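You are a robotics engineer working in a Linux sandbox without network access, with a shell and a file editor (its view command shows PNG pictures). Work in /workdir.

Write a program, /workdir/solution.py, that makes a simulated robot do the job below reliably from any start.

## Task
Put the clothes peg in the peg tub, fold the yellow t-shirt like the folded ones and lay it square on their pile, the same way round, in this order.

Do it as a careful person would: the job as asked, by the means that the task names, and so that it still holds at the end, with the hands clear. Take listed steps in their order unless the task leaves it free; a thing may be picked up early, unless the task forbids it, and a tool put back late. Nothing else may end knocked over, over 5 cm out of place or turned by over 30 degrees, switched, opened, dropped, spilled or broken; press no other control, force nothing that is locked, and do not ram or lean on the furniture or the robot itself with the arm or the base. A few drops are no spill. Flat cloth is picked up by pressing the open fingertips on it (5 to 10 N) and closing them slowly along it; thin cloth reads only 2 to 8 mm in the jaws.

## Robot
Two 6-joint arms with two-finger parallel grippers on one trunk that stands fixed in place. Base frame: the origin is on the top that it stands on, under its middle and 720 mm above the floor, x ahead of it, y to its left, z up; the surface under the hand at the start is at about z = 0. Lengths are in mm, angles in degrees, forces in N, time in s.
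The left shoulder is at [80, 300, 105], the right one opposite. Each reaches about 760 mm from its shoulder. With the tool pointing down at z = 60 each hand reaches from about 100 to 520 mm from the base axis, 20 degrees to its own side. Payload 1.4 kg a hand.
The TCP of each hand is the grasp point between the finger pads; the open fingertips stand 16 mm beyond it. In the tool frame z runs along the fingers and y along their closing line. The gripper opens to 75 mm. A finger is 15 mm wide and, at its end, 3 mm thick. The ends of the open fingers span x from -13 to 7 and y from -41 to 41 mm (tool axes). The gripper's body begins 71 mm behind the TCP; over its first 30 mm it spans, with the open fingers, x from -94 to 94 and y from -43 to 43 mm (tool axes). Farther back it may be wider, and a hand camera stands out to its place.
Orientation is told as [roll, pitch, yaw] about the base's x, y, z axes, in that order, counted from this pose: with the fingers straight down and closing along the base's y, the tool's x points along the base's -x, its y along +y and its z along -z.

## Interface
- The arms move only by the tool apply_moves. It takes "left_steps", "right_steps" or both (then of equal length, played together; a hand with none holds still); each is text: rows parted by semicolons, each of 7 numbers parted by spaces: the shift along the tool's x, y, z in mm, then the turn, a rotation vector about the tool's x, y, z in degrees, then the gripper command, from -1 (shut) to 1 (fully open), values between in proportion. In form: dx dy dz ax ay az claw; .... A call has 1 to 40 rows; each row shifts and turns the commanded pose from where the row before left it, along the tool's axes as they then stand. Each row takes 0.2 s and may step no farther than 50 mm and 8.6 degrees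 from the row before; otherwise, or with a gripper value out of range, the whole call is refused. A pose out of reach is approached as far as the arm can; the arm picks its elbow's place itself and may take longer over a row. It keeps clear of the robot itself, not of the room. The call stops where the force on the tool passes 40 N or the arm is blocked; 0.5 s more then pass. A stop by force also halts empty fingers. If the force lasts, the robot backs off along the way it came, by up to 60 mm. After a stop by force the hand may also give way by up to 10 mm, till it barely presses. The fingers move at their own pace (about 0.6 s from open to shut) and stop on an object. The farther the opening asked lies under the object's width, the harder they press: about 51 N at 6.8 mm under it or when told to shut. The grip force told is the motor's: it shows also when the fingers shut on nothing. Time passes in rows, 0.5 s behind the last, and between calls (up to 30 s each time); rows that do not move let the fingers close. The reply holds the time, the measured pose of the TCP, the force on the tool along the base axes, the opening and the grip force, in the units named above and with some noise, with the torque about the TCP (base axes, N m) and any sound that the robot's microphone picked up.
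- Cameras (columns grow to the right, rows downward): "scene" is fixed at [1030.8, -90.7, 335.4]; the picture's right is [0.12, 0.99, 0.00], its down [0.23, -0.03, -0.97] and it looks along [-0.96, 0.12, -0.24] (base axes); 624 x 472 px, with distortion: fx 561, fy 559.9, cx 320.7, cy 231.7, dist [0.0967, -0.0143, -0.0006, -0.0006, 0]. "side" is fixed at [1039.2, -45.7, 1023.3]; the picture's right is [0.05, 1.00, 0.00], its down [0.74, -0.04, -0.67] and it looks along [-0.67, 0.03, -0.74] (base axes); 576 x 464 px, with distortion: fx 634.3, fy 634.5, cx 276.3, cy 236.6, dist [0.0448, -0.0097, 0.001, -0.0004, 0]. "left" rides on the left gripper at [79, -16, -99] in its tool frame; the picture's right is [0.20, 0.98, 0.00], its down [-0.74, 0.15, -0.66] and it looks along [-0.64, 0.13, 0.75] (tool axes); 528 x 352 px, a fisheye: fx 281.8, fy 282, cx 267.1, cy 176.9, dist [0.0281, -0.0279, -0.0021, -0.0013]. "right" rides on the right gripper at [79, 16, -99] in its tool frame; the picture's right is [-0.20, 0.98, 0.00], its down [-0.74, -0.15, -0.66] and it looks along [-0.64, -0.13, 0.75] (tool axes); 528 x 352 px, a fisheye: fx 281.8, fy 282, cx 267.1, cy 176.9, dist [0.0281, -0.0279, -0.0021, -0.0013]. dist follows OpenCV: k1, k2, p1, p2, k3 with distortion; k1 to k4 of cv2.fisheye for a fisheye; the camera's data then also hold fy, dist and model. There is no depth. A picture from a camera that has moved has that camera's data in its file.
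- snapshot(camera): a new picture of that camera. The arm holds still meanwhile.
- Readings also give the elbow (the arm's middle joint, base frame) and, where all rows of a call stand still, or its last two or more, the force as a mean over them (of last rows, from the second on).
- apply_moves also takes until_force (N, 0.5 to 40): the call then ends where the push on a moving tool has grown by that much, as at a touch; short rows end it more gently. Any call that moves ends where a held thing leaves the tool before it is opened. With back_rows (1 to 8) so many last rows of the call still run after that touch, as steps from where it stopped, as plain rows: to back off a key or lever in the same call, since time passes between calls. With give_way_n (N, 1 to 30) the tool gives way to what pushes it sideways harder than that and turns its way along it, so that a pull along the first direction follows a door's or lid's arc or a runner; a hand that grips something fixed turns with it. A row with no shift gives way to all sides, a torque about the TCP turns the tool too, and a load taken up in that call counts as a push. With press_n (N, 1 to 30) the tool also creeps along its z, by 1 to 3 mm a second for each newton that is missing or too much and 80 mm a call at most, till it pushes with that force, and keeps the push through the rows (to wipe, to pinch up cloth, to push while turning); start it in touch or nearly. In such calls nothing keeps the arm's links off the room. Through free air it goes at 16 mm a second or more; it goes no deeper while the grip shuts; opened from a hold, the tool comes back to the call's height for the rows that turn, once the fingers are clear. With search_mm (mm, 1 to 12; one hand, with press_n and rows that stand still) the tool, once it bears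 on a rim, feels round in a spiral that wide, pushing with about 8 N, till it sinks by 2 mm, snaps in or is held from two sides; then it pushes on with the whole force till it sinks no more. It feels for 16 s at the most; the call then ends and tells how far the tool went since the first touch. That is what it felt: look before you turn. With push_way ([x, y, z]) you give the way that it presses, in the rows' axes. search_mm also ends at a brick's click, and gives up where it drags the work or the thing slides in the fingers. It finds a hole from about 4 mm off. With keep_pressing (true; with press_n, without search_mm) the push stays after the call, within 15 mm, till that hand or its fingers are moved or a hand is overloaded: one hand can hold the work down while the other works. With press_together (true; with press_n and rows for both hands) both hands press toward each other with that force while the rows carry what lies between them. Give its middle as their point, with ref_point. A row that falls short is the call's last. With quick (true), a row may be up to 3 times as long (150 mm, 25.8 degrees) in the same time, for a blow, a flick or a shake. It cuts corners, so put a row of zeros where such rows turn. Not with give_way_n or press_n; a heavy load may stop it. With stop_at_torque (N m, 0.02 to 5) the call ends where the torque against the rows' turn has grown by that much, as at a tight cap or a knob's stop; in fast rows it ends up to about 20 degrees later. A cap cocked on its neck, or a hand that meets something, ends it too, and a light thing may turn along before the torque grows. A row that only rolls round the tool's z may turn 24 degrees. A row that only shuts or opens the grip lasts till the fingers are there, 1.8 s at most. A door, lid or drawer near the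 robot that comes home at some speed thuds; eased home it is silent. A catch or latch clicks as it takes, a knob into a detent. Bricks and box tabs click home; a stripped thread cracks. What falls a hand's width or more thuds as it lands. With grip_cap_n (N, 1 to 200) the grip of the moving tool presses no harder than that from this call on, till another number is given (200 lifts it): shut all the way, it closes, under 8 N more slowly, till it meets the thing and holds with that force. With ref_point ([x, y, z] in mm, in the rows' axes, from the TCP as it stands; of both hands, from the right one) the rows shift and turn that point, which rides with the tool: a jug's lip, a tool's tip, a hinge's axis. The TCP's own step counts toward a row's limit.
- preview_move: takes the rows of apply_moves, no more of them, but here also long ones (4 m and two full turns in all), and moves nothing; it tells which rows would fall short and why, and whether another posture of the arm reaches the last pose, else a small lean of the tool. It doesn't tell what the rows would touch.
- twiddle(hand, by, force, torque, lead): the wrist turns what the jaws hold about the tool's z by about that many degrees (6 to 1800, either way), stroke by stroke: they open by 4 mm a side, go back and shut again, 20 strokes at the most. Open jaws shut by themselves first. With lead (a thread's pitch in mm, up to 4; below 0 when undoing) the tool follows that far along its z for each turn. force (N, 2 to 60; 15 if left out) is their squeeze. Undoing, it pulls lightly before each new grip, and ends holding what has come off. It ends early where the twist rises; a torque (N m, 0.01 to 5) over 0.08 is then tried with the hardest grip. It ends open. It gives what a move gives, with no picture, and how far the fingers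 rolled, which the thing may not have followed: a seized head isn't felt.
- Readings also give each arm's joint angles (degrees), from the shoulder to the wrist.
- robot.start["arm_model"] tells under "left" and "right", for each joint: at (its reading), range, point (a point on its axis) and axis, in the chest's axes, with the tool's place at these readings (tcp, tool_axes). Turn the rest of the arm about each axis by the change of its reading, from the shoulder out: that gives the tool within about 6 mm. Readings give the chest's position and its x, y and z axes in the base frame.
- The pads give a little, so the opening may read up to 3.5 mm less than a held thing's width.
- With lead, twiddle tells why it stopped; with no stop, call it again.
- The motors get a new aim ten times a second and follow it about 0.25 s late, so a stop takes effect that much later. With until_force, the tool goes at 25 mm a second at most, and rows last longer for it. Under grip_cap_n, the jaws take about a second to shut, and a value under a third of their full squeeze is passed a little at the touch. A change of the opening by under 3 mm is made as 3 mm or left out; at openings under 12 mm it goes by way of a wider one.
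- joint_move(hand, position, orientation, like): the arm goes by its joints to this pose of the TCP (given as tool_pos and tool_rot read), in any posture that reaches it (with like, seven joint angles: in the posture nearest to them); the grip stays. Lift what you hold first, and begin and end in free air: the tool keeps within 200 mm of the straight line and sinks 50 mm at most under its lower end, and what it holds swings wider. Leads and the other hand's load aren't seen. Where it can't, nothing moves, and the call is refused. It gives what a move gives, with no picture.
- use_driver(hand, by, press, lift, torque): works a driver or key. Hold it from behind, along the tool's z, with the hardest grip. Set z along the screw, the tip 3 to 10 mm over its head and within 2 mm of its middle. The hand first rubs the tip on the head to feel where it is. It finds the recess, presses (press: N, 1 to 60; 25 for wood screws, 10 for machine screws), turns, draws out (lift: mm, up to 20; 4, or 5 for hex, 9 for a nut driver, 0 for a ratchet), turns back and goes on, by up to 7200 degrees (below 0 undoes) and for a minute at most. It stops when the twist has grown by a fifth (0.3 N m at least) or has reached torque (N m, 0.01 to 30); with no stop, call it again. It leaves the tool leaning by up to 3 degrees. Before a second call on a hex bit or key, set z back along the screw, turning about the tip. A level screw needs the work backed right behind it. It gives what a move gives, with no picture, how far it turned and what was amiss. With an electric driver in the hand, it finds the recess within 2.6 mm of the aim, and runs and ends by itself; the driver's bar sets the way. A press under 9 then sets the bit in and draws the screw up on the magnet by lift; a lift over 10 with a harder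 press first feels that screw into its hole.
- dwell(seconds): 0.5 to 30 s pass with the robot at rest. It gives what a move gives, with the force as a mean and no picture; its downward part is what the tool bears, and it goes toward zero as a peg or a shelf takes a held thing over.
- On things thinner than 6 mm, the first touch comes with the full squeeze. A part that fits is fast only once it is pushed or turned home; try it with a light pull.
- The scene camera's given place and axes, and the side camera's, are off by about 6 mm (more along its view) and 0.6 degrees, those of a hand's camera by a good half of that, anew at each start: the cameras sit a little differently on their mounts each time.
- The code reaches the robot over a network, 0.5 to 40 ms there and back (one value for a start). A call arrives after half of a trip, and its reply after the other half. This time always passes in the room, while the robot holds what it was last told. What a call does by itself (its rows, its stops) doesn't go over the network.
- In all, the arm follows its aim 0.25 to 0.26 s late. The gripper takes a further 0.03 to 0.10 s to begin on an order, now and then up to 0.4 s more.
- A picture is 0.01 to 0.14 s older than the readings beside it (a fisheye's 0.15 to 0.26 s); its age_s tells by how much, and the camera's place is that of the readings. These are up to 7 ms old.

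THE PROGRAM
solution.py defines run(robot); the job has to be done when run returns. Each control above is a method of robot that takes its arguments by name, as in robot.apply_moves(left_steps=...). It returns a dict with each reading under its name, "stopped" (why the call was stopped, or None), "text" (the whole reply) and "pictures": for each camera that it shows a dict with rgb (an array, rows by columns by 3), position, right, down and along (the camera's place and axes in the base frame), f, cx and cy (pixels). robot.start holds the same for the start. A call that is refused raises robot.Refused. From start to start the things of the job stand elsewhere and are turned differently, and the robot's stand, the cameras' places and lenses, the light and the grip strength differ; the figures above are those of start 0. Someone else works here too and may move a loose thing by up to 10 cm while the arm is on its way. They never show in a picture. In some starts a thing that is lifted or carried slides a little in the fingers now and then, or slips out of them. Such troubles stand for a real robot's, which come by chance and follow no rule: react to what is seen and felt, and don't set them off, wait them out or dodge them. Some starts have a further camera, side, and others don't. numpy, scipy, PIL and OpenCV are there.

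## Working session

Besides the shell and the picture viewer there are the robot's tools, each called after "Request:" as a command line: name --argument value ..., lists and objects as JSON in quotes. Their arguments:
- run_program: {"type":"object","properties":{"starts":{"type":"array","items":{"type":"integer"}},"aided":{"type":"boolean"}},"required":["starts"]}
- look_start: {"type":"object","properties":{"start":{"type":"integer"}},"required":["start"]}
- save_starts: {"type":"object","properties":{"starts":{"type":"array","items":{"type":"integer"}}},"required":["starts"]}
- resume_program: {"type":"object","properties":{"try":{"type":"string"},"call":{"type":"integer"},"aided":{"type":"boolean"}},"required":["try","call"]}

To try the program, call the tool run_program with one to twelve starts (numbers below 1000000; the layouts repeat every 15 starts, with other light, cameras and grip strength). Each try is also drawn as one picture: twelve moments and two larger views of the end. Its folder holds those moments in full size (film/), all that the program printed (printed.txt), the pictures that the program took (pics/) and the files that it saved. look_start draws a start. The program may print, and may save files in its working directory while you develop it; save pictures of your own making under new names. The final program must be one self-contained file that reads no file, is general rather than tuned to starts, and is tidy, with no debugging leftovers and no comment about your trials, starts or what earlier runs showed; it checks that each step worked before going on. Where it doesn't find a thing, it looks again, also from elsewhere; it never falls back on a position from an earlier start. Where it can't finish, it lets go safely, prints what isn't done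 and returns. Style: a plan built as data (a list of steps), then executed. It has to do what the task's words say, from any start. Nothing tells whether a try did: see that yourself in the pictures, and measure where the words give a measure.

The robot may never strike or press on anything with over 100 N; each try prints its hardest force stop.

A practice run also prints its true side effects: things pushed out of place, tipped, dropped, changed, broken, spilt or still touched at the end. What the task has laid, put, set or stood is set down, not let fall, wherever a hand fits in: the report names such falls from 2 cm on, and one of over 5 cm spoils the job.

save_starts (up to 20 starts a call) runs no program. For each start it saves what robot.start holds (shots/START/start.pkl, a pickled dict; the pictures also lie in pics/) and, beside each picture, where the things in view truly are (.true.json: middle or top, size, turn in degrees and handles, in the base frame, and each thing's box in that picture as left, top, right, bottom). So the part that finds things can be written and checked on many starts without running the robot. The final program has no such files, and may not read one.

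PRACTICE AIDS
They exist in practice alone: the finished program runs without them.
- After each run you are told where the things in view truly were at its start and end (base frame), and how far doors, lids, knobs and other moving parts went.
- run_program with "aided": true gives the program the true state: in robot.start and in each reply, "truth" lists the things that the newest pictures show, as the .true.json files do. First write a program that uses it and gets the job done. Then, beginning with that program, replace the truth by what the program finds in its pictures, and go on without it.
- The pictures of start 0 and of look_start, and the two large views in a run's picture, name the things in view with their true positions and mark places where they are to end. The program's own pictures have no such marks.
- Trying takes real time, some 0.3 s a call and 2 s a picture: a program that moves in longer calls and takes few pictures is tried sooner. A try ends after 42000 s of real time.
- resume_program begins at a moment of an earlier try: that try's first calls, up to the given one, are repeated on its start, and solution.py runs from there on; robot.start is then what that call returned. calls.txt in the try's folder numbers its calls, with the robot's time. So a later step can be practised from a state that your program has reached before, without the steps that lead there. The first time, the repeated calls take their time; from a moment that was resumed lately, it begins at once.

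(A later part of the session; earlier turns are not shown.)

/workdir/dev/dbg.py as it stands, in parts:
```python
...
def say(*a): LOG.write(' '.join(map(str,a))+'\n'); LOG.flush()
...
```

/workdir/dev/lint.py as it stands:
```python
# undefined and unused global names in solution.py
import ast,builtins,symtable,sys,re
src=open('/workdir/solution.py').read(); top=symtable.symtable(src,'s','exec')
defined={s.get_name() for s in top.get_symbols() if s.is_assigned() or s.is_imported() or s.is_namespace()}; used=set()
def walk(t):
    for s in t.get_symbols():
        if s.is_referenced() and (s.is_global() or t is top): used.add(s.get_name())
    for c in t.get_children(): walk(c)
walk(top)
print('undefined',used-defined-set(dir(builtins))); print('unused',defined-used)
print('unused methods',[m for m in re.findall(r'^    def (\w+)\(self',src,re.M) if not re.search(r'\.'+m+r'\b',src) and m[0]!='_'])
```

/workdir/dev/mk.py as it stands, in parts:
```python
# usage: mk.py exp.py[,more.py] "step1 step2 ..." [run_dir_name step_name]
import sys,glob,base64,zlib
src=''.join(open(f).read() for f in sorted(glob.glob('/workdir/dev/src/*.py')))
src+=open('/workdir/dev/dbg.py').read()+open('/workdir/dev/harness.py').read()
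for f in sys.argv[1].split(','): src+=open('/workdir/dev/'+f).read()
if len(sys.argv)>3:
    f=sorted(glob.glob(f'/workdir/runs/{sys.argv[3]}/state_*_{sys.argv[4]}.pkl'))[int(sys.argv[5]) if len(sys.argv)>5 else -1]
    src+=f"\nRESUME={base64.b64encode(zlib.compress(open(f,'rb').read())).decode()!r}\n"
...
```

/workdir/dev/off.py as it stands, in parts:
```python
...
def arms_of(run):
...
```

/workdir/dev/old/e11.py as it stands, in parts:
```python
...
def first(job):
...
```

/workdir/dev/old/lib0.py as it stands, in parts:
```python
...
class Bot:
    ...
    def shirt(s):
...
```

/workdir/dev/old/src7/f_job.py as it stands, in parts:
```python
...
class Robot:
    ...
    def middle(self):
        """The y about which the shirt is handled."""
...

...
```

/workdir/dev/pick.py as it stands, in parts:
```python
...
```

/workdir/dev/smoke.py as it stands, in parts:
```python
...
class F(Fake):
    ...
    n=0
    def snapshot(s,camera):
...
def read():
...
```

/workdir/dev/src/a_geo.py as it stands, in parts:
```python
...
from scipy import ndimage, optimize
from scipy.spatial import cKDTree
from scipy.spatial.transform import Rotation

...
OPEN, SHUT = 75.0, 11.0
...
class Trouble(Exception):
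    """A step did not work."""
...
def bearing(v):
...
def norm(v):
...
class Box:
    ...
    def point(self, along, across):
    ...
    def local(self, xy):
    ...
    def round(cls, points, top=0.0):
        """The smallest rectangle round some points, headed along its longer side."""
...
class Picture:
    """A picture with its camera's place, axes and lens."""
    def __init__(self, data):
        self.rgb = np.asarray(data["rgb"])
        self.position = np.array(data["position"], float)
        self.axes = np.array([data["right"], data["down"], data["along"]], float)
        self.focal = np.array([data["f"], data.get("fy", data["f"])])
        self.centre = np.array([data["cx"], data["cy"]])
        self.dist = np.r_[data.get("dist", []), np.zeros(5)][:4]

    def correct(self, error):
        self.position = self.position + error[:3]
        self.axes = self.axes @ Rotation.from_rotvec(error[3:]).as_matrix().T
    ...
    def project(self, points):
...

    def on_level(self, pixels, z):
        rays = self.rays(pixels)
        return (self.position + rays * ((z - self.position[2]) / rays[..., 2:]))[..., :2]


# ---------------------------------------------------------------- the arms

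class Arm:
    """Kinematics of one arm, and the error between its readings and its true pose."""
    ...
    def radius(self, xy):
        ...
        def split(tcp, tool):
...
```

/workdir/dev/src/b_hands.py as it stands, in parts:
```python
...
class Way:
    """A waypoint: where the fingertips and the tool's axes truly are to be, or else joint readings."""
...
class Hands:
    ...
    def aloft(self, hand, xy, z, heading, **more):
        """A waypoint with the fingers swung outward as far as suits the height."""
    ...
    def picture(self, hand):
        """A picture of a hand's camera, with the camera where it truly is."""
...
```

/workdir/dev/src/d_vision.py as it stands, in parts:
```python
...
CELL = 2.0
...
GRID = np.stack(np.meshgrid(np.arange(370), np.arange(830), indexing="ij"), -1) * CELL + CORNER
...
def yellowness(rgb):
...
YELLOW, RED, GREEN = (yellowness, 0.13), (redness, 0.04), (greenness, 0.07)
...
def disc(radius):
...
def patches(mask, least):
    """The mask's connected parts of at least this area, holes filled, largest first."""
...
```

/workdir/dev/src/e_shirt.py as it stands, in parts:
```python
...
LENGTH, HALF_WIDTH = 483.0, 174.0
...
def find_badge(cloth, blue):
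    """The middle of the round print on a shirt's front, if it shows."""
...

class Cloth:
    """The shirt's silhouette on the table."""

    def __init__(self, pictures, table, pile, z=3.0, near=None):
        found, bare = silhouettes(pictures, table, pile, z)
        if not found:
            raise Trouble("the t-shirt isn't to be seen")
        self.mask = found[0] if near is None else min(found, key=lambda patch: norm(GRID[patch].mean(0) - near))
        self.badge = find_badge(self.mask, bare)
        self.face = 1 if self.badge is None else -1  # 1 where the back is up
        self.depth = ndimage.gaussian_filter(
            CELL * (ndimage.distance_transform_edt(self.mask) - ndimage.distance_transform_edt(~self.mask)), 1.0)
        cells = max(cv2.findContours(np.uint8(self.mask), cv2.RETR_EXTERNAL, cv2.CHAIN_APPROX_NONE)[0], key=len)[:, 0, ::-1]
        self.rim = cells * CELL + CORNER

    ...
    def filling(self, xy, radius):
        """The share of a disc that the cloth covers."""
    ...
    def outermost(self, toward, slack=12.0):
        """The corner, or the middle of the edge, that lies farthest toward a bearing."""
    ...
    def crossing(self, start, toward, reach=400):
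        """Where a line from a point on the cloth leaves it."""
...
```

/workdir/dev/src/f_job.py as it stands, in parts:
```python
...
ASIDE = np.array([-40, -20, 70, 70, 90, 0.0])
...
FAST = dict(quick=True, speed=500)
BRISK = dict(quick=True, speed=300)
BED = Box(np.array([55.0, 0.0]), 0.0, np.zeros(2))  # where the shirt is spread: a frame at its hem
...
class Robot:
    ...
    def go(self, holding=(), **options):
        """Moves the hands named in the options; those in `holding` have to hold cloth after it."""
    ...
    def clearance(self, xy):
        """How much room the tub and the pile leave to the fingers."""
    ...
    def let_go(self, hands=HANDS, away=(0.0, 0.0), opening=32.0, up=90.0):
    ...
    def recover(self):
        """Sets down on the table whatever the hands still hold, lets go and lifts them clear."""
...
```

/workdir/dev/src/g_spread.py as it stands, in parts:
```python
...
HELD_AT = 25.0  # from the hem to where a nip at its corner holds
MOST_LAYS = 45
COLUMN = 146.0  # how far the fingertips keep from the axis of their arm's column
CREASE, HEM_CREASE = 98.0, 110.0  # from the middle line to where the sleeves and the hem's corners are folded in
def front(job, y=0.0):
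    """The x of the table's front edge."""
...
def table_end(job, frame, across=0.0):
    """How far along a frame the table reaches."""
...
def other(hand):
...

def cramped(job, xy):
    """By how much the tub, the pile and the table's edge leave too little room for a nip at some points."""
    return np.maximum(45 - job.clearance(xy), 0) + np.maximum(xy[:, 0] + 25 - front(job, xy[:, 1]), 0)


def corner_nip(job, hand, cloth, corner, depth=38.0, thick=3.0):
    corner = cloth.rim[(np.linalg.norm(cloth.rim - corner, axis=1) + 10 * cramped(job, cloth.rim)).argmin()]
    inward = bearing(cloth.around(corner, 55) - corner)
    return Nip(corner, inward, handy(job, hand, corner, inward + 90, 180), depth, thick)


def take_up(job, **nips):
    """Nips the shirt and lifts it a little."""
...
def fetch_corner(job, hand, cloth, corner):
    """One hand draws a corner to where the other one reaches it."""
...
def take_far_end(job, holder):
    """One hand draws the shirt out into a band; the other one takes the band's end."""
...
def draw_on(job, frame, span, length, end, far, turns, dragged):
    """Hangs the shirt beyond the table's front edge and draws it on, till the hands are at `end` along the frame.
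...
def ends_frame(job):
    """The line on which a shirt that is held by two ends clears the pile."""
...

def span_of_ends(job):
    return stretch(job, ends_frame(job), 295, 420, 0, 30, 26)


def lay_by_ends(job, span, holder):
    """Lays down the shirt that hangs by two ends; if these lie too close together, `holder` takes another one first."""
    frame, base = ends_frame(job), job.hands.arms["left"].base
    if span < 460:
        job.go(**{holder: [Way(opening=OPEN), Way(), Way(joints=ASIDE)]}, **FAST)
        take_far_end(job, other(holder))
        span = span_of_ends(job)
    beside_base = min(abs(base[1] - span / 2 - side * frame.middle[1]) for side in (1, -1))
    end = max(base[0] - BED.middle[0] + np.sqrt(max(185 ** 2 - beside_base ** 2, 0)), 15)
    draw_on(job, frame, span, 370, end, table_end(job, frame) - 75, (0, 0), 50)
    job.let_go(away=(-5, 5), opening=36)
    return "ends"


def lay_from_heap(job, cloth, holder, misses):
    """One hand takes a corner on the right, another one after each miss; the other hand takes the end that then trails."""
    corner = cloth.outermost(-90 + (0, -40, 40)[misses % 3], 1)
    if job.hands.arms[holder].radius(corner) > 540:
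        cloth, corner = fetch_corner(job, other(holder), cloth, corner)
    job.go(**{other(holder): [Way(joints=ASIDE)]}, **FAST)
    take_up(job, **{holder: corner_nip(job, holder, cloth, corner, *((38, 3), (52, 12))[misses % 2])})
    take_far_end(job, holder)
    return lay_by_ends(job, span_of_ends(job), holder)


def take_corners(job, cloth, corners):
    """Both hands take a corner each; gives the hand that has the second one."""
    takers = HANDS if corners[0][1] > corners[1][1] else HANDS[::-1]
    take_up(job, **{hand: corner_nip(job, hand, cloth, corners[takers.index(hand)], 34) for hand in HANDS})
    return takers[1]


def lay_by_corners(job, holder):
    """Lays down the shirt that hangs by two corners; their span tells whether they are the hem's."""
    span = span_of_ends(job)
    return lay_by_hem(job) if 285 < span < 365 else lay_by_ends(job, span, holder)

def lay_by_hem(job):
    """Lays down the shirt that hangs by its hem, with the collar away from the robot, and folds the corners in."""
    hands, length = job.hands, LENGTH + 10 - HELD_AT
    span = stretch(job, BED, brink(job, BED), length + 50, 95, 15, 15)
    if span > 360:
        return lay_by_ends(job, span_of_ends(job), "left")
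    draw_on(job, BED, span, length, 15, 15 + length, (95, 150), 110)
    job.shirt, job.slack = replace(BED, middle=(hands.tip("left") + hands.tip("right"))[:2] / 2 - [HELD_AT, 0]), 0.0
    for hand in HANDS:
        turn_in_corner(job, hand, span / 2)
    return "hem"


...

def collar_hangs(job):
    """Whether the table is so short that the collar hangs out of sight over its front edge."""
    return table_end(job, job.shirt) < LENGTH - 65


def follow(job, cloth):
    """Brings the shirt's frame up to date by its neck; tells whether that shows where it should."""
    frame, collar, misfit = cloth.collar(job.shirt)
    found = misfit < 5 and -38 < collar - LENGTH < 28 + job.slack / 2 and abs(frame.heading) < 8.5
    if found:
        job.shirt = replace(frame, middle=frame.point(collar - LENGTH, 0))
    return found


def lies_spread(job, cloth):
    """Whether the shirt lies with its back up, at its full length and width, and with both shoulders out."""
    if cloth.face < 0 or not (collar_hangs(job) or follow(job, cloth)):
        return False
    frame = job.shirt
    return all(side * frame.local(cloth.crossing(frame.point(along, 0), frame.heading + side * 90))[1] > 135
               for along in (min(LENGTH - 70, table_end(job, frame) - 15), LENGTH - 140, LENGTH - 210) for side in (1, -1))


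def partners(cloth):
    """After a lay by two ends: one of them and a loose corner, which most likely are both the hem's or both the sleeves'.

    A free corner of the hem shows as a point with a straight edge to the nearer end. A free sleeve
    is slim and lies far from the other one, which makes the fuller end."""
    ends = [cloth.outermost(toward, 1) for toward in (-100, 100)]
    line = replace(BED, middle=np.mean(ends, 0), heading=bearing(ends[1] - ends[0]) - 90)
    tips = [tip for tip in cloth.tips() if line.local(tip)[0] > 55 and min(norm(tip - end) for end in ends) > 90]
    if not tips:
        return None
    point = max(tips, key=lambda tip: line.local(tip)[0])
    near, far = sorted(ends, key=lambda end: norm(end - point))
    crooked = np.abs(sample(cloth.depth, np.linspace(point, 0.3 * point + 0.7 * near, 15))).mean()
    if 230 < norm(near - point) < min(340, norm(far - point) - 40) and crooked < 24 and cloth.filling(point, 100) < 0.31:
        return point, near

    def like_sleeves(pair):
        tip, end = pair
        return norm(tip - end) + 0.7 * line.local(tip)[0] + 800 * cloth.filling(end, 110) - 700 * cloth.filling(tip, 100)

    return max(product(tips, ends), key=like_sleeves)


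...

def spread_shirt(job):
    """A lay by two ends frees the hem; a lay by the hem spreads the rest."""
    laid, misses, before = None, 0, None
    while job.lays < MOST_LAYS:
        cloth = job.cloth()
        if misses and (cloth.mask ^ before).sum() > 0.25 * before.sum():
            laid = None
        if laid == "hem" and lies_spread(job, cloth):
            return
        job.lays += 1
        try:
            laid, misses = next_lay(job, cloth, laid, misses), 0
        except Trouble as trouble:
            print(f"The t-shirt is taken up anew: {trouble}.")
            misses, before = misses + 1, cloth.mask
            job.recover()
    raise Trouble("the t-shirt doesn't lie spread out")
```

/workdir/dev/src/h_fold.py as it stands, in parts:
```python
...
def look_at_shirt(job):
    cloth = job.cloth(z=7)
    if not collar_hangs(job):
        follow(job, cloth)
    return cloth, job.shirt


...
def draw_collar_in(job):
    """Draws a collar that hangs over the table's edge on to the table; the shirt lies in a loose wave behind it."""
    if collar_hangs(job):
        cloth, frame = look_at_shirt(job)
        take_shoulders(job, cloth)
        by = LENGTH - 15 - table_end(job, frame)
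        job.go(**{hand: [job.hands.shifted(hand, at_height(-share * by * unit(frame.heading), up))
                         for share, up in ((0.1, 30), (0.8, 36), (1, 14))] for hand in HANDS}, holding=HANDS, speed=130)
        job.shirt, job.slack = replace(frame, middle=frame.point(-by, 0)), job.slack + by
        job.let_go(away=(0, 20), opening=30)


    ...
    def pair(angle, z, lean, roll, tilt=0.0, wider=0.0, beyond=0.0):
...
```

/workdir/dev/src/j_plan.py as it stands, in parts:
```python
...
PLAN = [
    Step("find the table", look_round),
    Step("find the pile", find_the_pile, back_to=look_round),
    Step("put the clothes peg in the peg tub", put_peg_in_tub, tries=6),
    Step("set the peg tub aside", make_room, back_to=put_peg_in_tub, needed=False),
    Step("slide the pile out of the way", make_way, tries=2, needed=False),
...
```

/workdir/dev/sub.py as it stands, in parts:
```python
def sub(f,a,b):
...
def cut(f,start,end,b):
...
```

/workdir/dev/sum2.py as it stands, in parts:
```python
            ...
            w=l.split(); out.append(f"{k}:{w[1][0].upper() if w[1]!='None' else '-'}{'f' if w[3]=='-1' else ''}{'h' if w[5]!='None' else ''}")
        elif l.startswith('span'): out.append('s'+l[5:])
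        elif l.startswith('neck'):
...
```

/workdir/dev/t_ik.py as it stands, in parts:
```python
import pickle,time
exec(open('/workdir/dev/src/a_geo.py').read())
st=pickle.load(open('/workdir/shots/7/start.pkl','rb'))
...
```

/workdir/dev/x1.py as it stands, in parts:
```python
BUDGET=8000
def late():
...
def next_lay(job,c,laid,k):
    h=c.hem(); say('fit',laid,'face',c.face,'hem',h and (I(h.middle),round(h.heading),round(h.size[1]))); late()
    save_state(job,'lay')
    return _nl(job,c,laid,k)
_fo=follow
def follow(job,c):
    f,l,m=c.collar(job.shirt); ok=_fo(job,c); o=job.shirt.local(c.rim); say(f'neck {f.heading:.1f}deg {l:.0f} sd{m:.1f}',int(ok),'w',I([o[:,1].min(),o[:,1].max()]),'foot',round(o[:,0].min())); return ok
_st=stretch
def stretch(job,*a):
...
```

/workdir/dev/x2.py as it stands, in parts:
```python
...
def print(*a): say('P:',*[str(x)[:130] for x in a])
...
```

```bash
cd /workdir; cp -r dev/src dev/src_075; cat > /tmp/e3.py <<'EOF'
exec(open('/workdir/dev/sub.py').read())
sub('a_geo.py','from scipy.spatial import cKDTree\n','')
cut('a_geo.py','''
    def on_level(self''','''

# ---------------------------------------------------------------- the arms''','')
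sub('a_geo.py','''        self.dist = np.r_[data.get("dist", []), np.zeros(5)][:4]
''','''        self.dist = np.r_[data.get("dist", []), np.zeros(5)][:4]
        if data.get("model") != "fisheye":  # an ordinary lens, in the terms of a fisheye
            self.dist = np.array([1 / 3 + self.dist[0], 2 / 15 + self.dist[:2].sum(), 0, 0])
''')
sub('e_shirt.py','''class Cloth:''','''def hanging_length(picture, frame, along, z):
    """How far the shirt hangs down from a height, across a frame, as a picture from the front shows it."""
    across, down = np.meshgrid(np.r_[-230:231:CELL], np.r_[0:z:CELL])
    pixels = np.float32(picture.project(np.dstack([frame.point(along, across), z - down])))
    yellow = cv2.remap(yellowness(picture.rgb), pixels, None, cv2.INTER_LINEAR)
    found = patches(cv2.morphologyEx(np.uint8(yellow > max(YELLOW[1], 0.6 * np.percentile(yellow, 90))), cv2.MORPH_OPEN, disc(5)), 15000)
    return np.clip(down[found[0]].max(), 220, 410) if found else 340.0


class Cloth:''')
sub('e_shirt.py','''        self.badge = find_badge(self.mask, bare)
''','''        self.middle, self.badge = GRID[self.mask].mean(0), find_badge(self.mask, bare)
''')
cut('g_spread.py','def span_of_ends','def take_corners','''def span_of_ends(job):
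    return stretch(job, ends_frame(job), *ALOFT, 0, 30, 26)


def lay_by_ends(job, span, holder):
    """Lays down the shirt that hangs by two ends; if these lie too close together, `holder` takes another one first.

    All that hangs is drawn out on the table; what the table is too short for comes to lie in waves by the hands."""
    frame, base = ends_frame(job), job.hands.arms["left"].base
    if span < 460:
        job.go(**{holder: [Way(opening=OPEN), Way(), Way(joints=ASIDE)]}, **FAST)
        take_far_end(job, other(holder))
        span = span_of_ends(job)
    length = hanging_length(Picture(job.hands.robot.snapshot(camera="scene")["pictures"]["scene"]), frame, *ALOFT)
    beside_base = min(abs(base[1] - span / 2 - side * frame.middle[1]) for side in (1, -1))
    far, clear = table_end(job, frame) - 55, base[0] - BED.middle[0] + np.sqrt(max(185 ** 2 - beside_base ** 2, 0))
    draw_on(job, frame, span, length, max(min(clear, far + 170 - length), 15), far, (0, 0), 50)
    job.let_go(away=(-5, 5), opening=36)
    return "ends"


def lay_by_corner(job, holder, nip):
    """One hand takes a corner, the other one the end that then trails."""
    job.go(**{other(holder): [Way(joints=ASIDE)]}, **FAST)
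    take_up(job, **{holder: nip})
    take_far_end(job, holder)
    return lay_by_ends(job, span_of_ends(job), holder)


def lay_from_heap(job, cloth, misses):
    """Takes the shirt by a corner on the right, another one after each miss."""
    corner = cloth.outermost(-90 + (0, -40, 40)[misses % 3], 1)
    if job.hands.arms["right"].radius(corner) > 540:
        cloth, corner = fetch_corner(job, "left", cloth, corner)
    return lay_by_corner(job, "right", corner_nip(job, "right", cloth, corner, *((38, 3), (52, 12))[misses % 2]))


def turn_over(job, cloth):
    """The right hand draws its sleeve over to the left, where the left hand takes it."""
    job.go(left=[Way(joints=ASIDE)], **FAST)
    take_up(job, right=corner_nip(job, "right", cloth, cloth.outermost(-90, 1)))
    x, path = min(310, front(job) - 140), ((-150, 380), (-170, 570), (-120, 380), (10, 130), (140, 20))
    job.go(right=[job.hands.aloft("right", (x, y), z, 30) for y, z in path], holding=["right"], **BRISK)
    job.let_go(["right"], opening=45)
    cloth = job.cloth()
    return lay_by_corner(job, "left", corner_nip(job, "left", cloth, cloth.outermost(90, 1)))


''')
sub('g_spread.py','''MOST_LAYS = 45
''','''ALOFT = 295.0, 420.0  # where the shirt is held up by two ends: along the bed, and how high
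MOST_LAYS = 45
''')
sub('g_spread.py','''    draw_on(job, BED, span, length, 15, 15 + length, (95, 150), 110)
''','''    tuck = np.clip(length - 10 - table_end(job, BED), 0, 23)  # keeps the neck in sight on a short table
    draw_on(job, BED, span, length, 15, 15 + length - tuck, (95, 150), 110)
''')
cut('g_spread.py','def collar_hangs','def partners','''def follow(job, cloth):
    """Brings the shirt's frame up to date by its neck, where that shows about where it should."""
    frame, collar, misfit = cloth.collar(job.shirt)
    if misfit < 3 and -38 < collar - LENGTH < 28 + job.slack / 2:
        job.shirt = replace(frame, middle=frame.point(collar - LENGTH, 0))


def lies_spread(job, cloth):
    """Whether the shirt lies straight, with its back up, at its full length and width, and with both shoulders out."""
    job.shirt = replace(job.shirt, heading=1.3 * bearing(cloth.middle - job.shirt.middle))
    follow(job, cloth)
    frame = job.shirt
    return cloth.face > 0 and abs(frame.heading) < 8.5 and all(
        side * frame.local(cloth.crossing(frame.point(along, 0), frame.heading + side * 90))[1] > 135
        for along in (min(LENGTH - 70, table_end(job, frame) - 15), LENGTH - 140, LENGTH - 210) for side in (1, -1))


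''')
sub('g_spread.py','def partners(cloth):','def partners(cloth, otherwise):')
sub('g_spread.py','''which makes the fuller end."""''','''which makes the fuller end. With `otherwise` it gives the less likely pair."""''')
cut('g_spread.py','''    if 230 < norm(near - point)''','def spread_shirt','''    like_hem = 230 < norm(near - point) < min(340, norm(far - point) - 40) and crooked < 24 and cloth.filling(point, 100) < 0.31
    if like_hem != otherwise:
        return point, near

    def like_sleeves(pair):
        tip, end = pair
        return norm(tip - end) + 0.7 * line.local(tip)[0] + 800 * cloth.filling(end, 110) - 700 * cloth.filling(tip, 100)

    return max(product(tips, ends), key=like_sleeves)


def next_lay(job, cloth, lays, misses):
    """Takes the shirt up in the way that suits how it lies, and lays it down; tells by what it was held."""
    hem, corners = cloth.hem(), None
    if hem and misses < 2:
        take_corners(job, cloth, hem.point(0, np.array([-0.5, 0.5]) * hem.size[1]))
        return lay_by_hem(job)
    if lays[-1] == "hem" and cloth.face < 0 and not misses:
        return turn_over(job, cloth)
    if lays[-1] == "hem" and cloth.face > 0:
        corners = [cloth.outermost(toward, 1) for toward in (70, -70)]
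    elif lays[-1] == "ends":
        corners = partners(cloth, otherwise=lays[-3:] == ["ends"] * 3 and len(lays) % 2 == 0)
    if corners and misses < 2:
        return lay_by_corners(job, take_corners(job, cloth, corners))
    return lay_from_heap(job, cloth, misses)


''')
cut('g_spread.py','def spread_shirt',None,'''def spread_shirt(job):
    """A lay by two ends frees the hem; a lay by the hem spreads the rest."""
    lays, misses, before = ["heap"], 0, None
    while job.lays < MOST_LAYS:
        cloth = job.cloth()
        if misses and (cloth.mask ^ before).sum() > 0.25 * before.sum():
            lays.append("heap")
        if lays[-1] == "hem" and not misses and lies_spread(job, cloth):
            return
        job.lays += 1
        try:
            lays.append(next_lay(job, cloth, lays, misses))
            misses = 0
        except Trouble as trouble:
            print(f"The t-shirt is taken up anew: {trouble}.")
            misses, before = misses + 1, cloth.mask
            job.recover()
    raise Trouble("the t-shirt doesn't lie spread out")
''')
sub('h_fold.py','''    if not collar_hangs(job):
        follow(job, cloth)
''','''    follow(job, cloth)
''')
sub('h_fold.py','    if collar_hangs(job):','    if table_end(job, job.shirt) < LENGTH - 65:')
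EOF
python3 /tmp/e3.py; python3 - <<'EOF'
s=open('/workdir/dev/x1.py').read()
s=s.replace("say('fit',laid,","say('fit',{'heap':None}.get(laid[-1],laid[-1]),")
s=s.replace("ok=_fo(job,c); o=","b=job.shirt; _fo(job,c); ok=job.shirt is not b; o=").replace("int(ok),'w'","int(ok),f'fr{b.heading:.1f}','w'")
s+='''
_hl=hanging_length
def hanging_length(p,frame,along,z):
    d=_hl(p,frame,along,z); t=THINGS['yellow t-shirt']; say('hang',round(d),'true',round(z-min(c[2] for c in t['own_corners']+[t['neck']])),'box',round(z-(2*t['centre'][2]-t['top_z'])))
    cv2.imwrite(f'hang_{NCALL[0]:03d}.jpg',p.rgb[...,::-1]); return d
_pa=partners
def partners(c,otherwise):
    r=_pa(c,otherwise); t=THINGS['yellow t-shirt']; T=np.array(t['own_corners']+[t['neck']])[:,:2]
    say('pair',int(otherwise),r and ''.join(f"{'hHsSn'[np.linalg.norm(T-x,axis=1).argmin()]}{int(np.linalg.norm(T-x,axis=1).min())}" for x in r)); return r
'''
open('/workdir/dev/x1.py','w').write(s)
s=open('/workdir/dev/sum2.py').read()
s=s.replace("        elif l.startswith('span')","        elif l.startswith('hang'): out.append('d'+l.split()[1])\n        elif l.startswith('pair'): out.append('('+l[5:].replace('0 ','',1).replace('1 ','!',1)+')')\n        elif l.startswith('span')")
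open('/workdir/dev/sum2.py','w').write(s)
EOF
cat > dev/x5.py <<'EOF'
def flip(job):
    c=job.cloth(); say('laid',next_lay(job,c,['hem'],0)); c=job.cloth(); say('laid',next_lay(job,c,['ends'],0)); job.cloth()
EOF
python3 dev/mk.py x2.py,x1.py whole; python3 dev/lint.py;  python3 dev/smoke.py 2>&1 | tail -3; ls runs/075_start204/state_*lay* | tr '\n' ' ' | sed 's,runs/075_start204/,,g'
```

```text
undefined set()
unused {'CL', 'peek', 'fix', '_snap', 'checked', 'run'}
unused methods []



state_066_lay.pkl state_093_lay.pkl state_126_lay.pkl state_158_lay.pkl state_188_lay.pkl state_208_lay.pkl state_233_lay.pkl state_258_lay.pkl state_277_lay.pkl state_295_lay.pkl state_316_lay.pkl state_335_lay.pkl state_352_lay.pkl state_389_lay.pkl state_405_lay.pkl state_420_lay.pkl state_456_lay.pkl state_472_lay.pkl state_488_lay.pkl state_526_lay.pkl state_543_lay.pkl state_561_lay.pkl 
```

```bash
cd /workdir; cat > dev/x5.py <<'EOF'
def flip(job):
    c=job.cloth(); say('laid',next_lay(job,c,['heap'],0)); c=job.cloth(); say('laid',turn_over(job,c)); c=job.cloth(); say(c.hem(),partners(c,False))
EOF
python3 dev/mk.py x2.py,x1.py,x5.py flip 075_start205 lay 0
```

```text
resume 075_start205 call 66
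```

Request:
resume_program --try "075_start205" --call 66 --aided true

```text
start 205: the program ran to its end; ended at 130 s after 42 calls; force stops 1, the hardest at 40 N; side effects: none; picture: runs/076_start205/film.png
truly, at the start (base frame, mm): clothes peg middle [374.0, -14.0, 9.0], turned 114.0 degrees; tub top [228.0, -201.0, 4.0], turned 34.0 degrees; yellow t-shirt middle [216.0, 217.0, 26.0], its own corners (two of the hem, then the upper outer ends) [[264.0, 251.0, 6.0], [249.0, 200.0, 2.0], [199.0, 247.0, 1.0], [250.0, 75.0, 7.0]], the middle of its top edge [185.0, 170.0, 2.0], 20% lying open; peg tub middle [228.0, -201.0, 25.0], turned 34.0 degrees; chute plate middle [375.0, -535.0, 35.0], turned 90.0 degrees; coin plate middle [315.0, -535.0, 38.0], turned 90.0 degrees; parts block middle [283.0, -535.0, 24.0], turned 90.0 degrees; price sign middle [263.0, -535.0, 48.0], turned 90.0 degrees; centre rod middle [210.0, -535.0, 70.0], turned 90.0 degrees; dosing wheel middle [113.0, -535.0, 21.0], turned 90.0 degrees; coin box middle [292.0, -661.0, 51.0], turned 105.0 degrees; folded yellow t-shirt middle [173.0, 626.0, 31.0], turned 88.0 degrees; folded yellow t-shirt middle [177.0, 630.0, 52.0], turned 87.0 degrees; folded yellow t-shirt middle [179.0, 634.0, 10.0], turned 86.0 degrees
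truly, at the end (base frame, mm): clothes peg middle [377.0, -301.0, 13.0], turned -1.0 degrees; tub top [376.0, -301.0, 4.0], turned -1.0 degrees; yellow t-shirt middle [219.0, 26.0, 11.0], its own corners (two of the hem, then the upper outer ends) [[416.0, -105.0, 2.0], [347.0, 224.0, 2.0], [177.0, 253.0, 9.0], [127.0, -242.0, 10.0]], the middle of its top edge [168.0, 1.0, 2.0], 57% lying open; peg tub middle [376.0, -301.0, 25.0], turned -1.0 degrees; centre rod middle [210.0, -535.0, 70.0], turned 90.0 degrees; dosing wheel middle [113.0, -535.0, 21.0], turned 90.0 degrees; price sign middle [263.0, -535.0, 48.0], turned 90.0 degrees; parts block middle [283.0, -535.0, 24.0], turned 90.0 degrees; coin plate middle [315.0, -535.0, 38.0], turned 90.0 degrees; chute plate middle [375.0, -535.0, 35.0], turned 90.0 degrees; folded yellow t-shirt middle [177.0, 630.0, 52.0], turned 87.0 degrees; folded yellow t-shirt middle [173.0, 626.0, 31.0], turned 88.0 degrees; folded yellow t-shirt middle [179.0, 634.0, 10.0], turned 86.0 degrees; domed lid middle [148.0, -665.0, 24.0], turned 90.0 degrees; coin box middle [292.0, -661.0, 51.0], turned 105.0 degrees
```

```bash
cd /workdir; tail -22 runs/076_start205/log.txt | cut -c1-330; SKIP=0 R=1.7 C=1 X=0,520,-340,350 python3 dev/pick.py 076 205:1; python3 - <<'EOF'
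import cv2,glob,numpy as np
a=cv2.imread('/workdir/view/a.png'); h=a.shape[0]
ims=[a]+[cv2.resize(cv2.imread(f),None,fx=h/472,fy=h/472) for f in sorted(glob.glob('/workdir/runs/076_start205/hang*.jpg'))+sorted(glob.glob('/workdir/runs/076_start205/film/*'))[-1:]]
cv2.imwrite('/workdir/view/a.png',np.hstack([x[:h-1] for x in ims]))
EOF
```

```text
[99 303s 117+1.1] nip |r [168,-260,53]e[2,1,1] h37 t33 lv26 F[-4,0,0] op51.8
[100 304s 118+0.7] nip |r [166,-260,30]e[-1,1,1] h34 t39 lv28 F[-3,-2,1] op51.8
[101 317s 120+2.4] nip |r [148,-251,0]e[-1,-6,-2] h37 t34 lv24 F[4,-1,6] op0.7
[102 323s 122+1.3] nip |r [167,-248,49]e[-1,2,0] h37 t34 lv26 F[-1,0,-3] op52.6
[103 324s 122+0.7] nip |r [168,-252,33]e[0,-2,3] h37 t33 lv25 F[1,2,2] op52.6
[104 333s 124+2.1] nip stopped in row 8 (right hand): the force on the tool passed its limit at 40 N (the readings are from after the stop); the commanded pose is now the measured one |r [160,-242,6]e[9,-9,7] h34 t42 lv25 F[-1,-1,0] op0.0
[105 339s 126+1.3] nip |r [171,-244,44]e[3,5,-6] h37 t33 lv26 F[2,2,-2] op51.8
[106 339s 126+0.7] nip |r [169,-250,32]e[0,-1,2] h38 t33 lv25 F[0,2,1] op51.8
[107 352s 129+2.2] nip |r [152,-238,1]e[2,-5,-1] h38 t33 lv25 F[2,1,3] op0.0
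[108 366s 130+1.3] nip |r [169,-236,47]e[-1,2,-2] h37 t33 lv26 F[0,2,-4] op51.8
FAILED p'],0)); c=job.cloth(); say('laid',turn_over(job,c)); c=job.cloth(); say(c.hem(),partners(c,False))
                                                                                     ~~~~~~~~~^^^^^^^
  File "solution.py", line 1386, in turn_over
    take_up(job, right=corner_nip(job, "right", cloth, cloth.outermost(-90, 1)))
    ~~~~~~~^^^^^^^^^^^^^^^^^^^^^^^^^^^^^^^^^^^^^^^^^^^^^^^^^^^^^^^^^^^^^^^^^^^^^
  File "solution.py", line 1268, in take_up
    hands, stances = job.hands, job.nip(**nips)
                                ~~~~~~~^^^^^^^^
  File "solution.py", line 1067, in nip
    raise Trouble(f"the {min(nips)} hand caught no cloth")
<run_path>.Trouble: the right hand caught no cloth
Traceback (most recent call last):
  File "<stdin>", line 4, in <module>
ValueError: all the input array dimensions except for the concatenation axis must match exactly, but along dimension 0, the array at index 0 has size 305 and the array at index 2 has size 259
```

View /workdir/view/a.png

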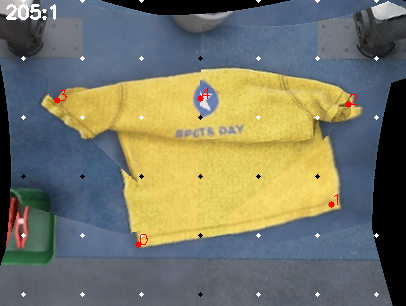

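```bash
cd /workdir; grep -E 'hang|span|draw_on|let_go|overlook' runs/076_start205/log.txt | cut -c1-250; cp runs/076_start205/hang*.jpg view/h.jpg; python3 -c "
import cv2; cv2.imwrite('/workdir/view/a.png',cv2.imread('/workdir/view/h.jpg')[:400,60:560])"
```

```text
[67 61s 77+0.9] overlook |l [341,188,334] h97 t62 lv-35 F[-1,-2,-2] op74.9 |r [333,-199,336] h-100 t61 lv34 F[1,-2,0] op74.9 T [[264,251,6],[249,200,2],[199,247,1],[250,75,7],[185,170,2]]
span 536
hang 368 true 329 box 218
[92 281s 109+4.4] draw_on |l [190,227,16]e[3,0,2] h0 t1 lv-1 F[2,-2,2] op2.2 |r [189,-227,13]e[2,1,-1] h0 t0 lv0 F[0,-2,2] op2.9
[93 295s 110+1.7] let_go |l [185,232,108]e[0,0,1] h-0 t7 lv3 F[-2,1,-4] op36.4 |r [182,-233,103]e[-2,-1,0] h0 t8 lv-4 F[-4,0,-4] op35.6
[94 298s 112+1.8] overlook |l [341,190,331] h97 t62 lv-34 F[-2,0,-2] op74.9 |r [329,-201,330] h-100 t61 lv34 F[2,0,0] op74.9 T [[416,-105,2],[347,224,2],[177,253,9],[171,-243,16],[168,1,2]]
```

View /workdir/view/a.png

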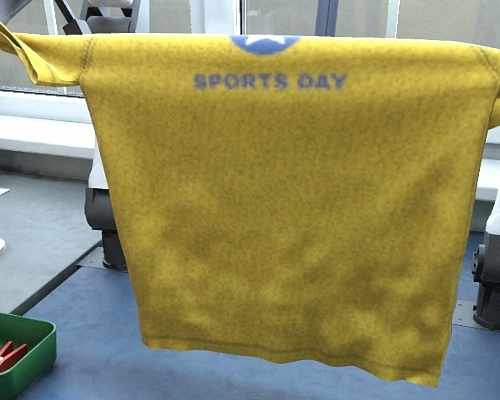

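```bash
cd /workdir; python3 - <<'EOF'
exec(open('/workdir/dev/sub.py').read())
cut('g_spread.py','def cramped','def corner_nip','''def cramped(job, xy):
    """By how much the tub, the pile, the arms' columns and the table's edge leave too little room for a nip at some points."""
    to_columns = np.min([np.linalg.norm(xy - arm.base, axis=1) for arm in job.hands.arms.values()], 0)
    return np.maximum([45 - job.clearance(xy), COLUMN + 14 - to_columns, xy[:, 0] + 25 - front(job, xy[:, 1])], 0).sum(0)


''')
EOF
grep -n "self.base" dev/src/a_geo.py | head -3; cat > dev/x6.py <<'EOF'
FORCED=[]
_cp=check_pack
def check_pack(job):
    _cp(job)
    if front(job)>515 and not FORCED: FORCED.append(1); raise Trouble('forced')
for s in PLAN:
    if s.action is _cp: s.action=check_pack
    if s.back_to is _cp: s.back_to=check_pack
EOF
sed -i 's/^BUDGET=8000/BUDGET=7500/' dev/x1.py; python3 dev/mk.py x2.py,x1.py,x6.py whole; python3 dev/smoke.py 2>&1 | tail -4; python3 dev/lint.py; python3 - <<'EOF'
exec(open('/workdir/dev/off.py').read())
A=arms_of('075_start205'); print(A['left'].base)
EOF
```

```text
174:        self.base = self.points[0, :2]
178:        self.shoulder = np.array([norm(shoulder[:2] - self.base), shoulder[2]])
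187:        middle = at_height(self.base + [300, 0], 60)
cv2.error: OpenCV(4.12.0) /io/opencv/modules/imgproc/src/drawing.cpp:2404: error: (-215:Assertion failed) points.checkVector(2, CV_32S) >= 0 in function 'fillConvexPoly'



undefined set()
unused {'CL', 'run', 'peek', '_snap', 'checked', 'fix'}
unused methods []
[ 60. 300.]
```

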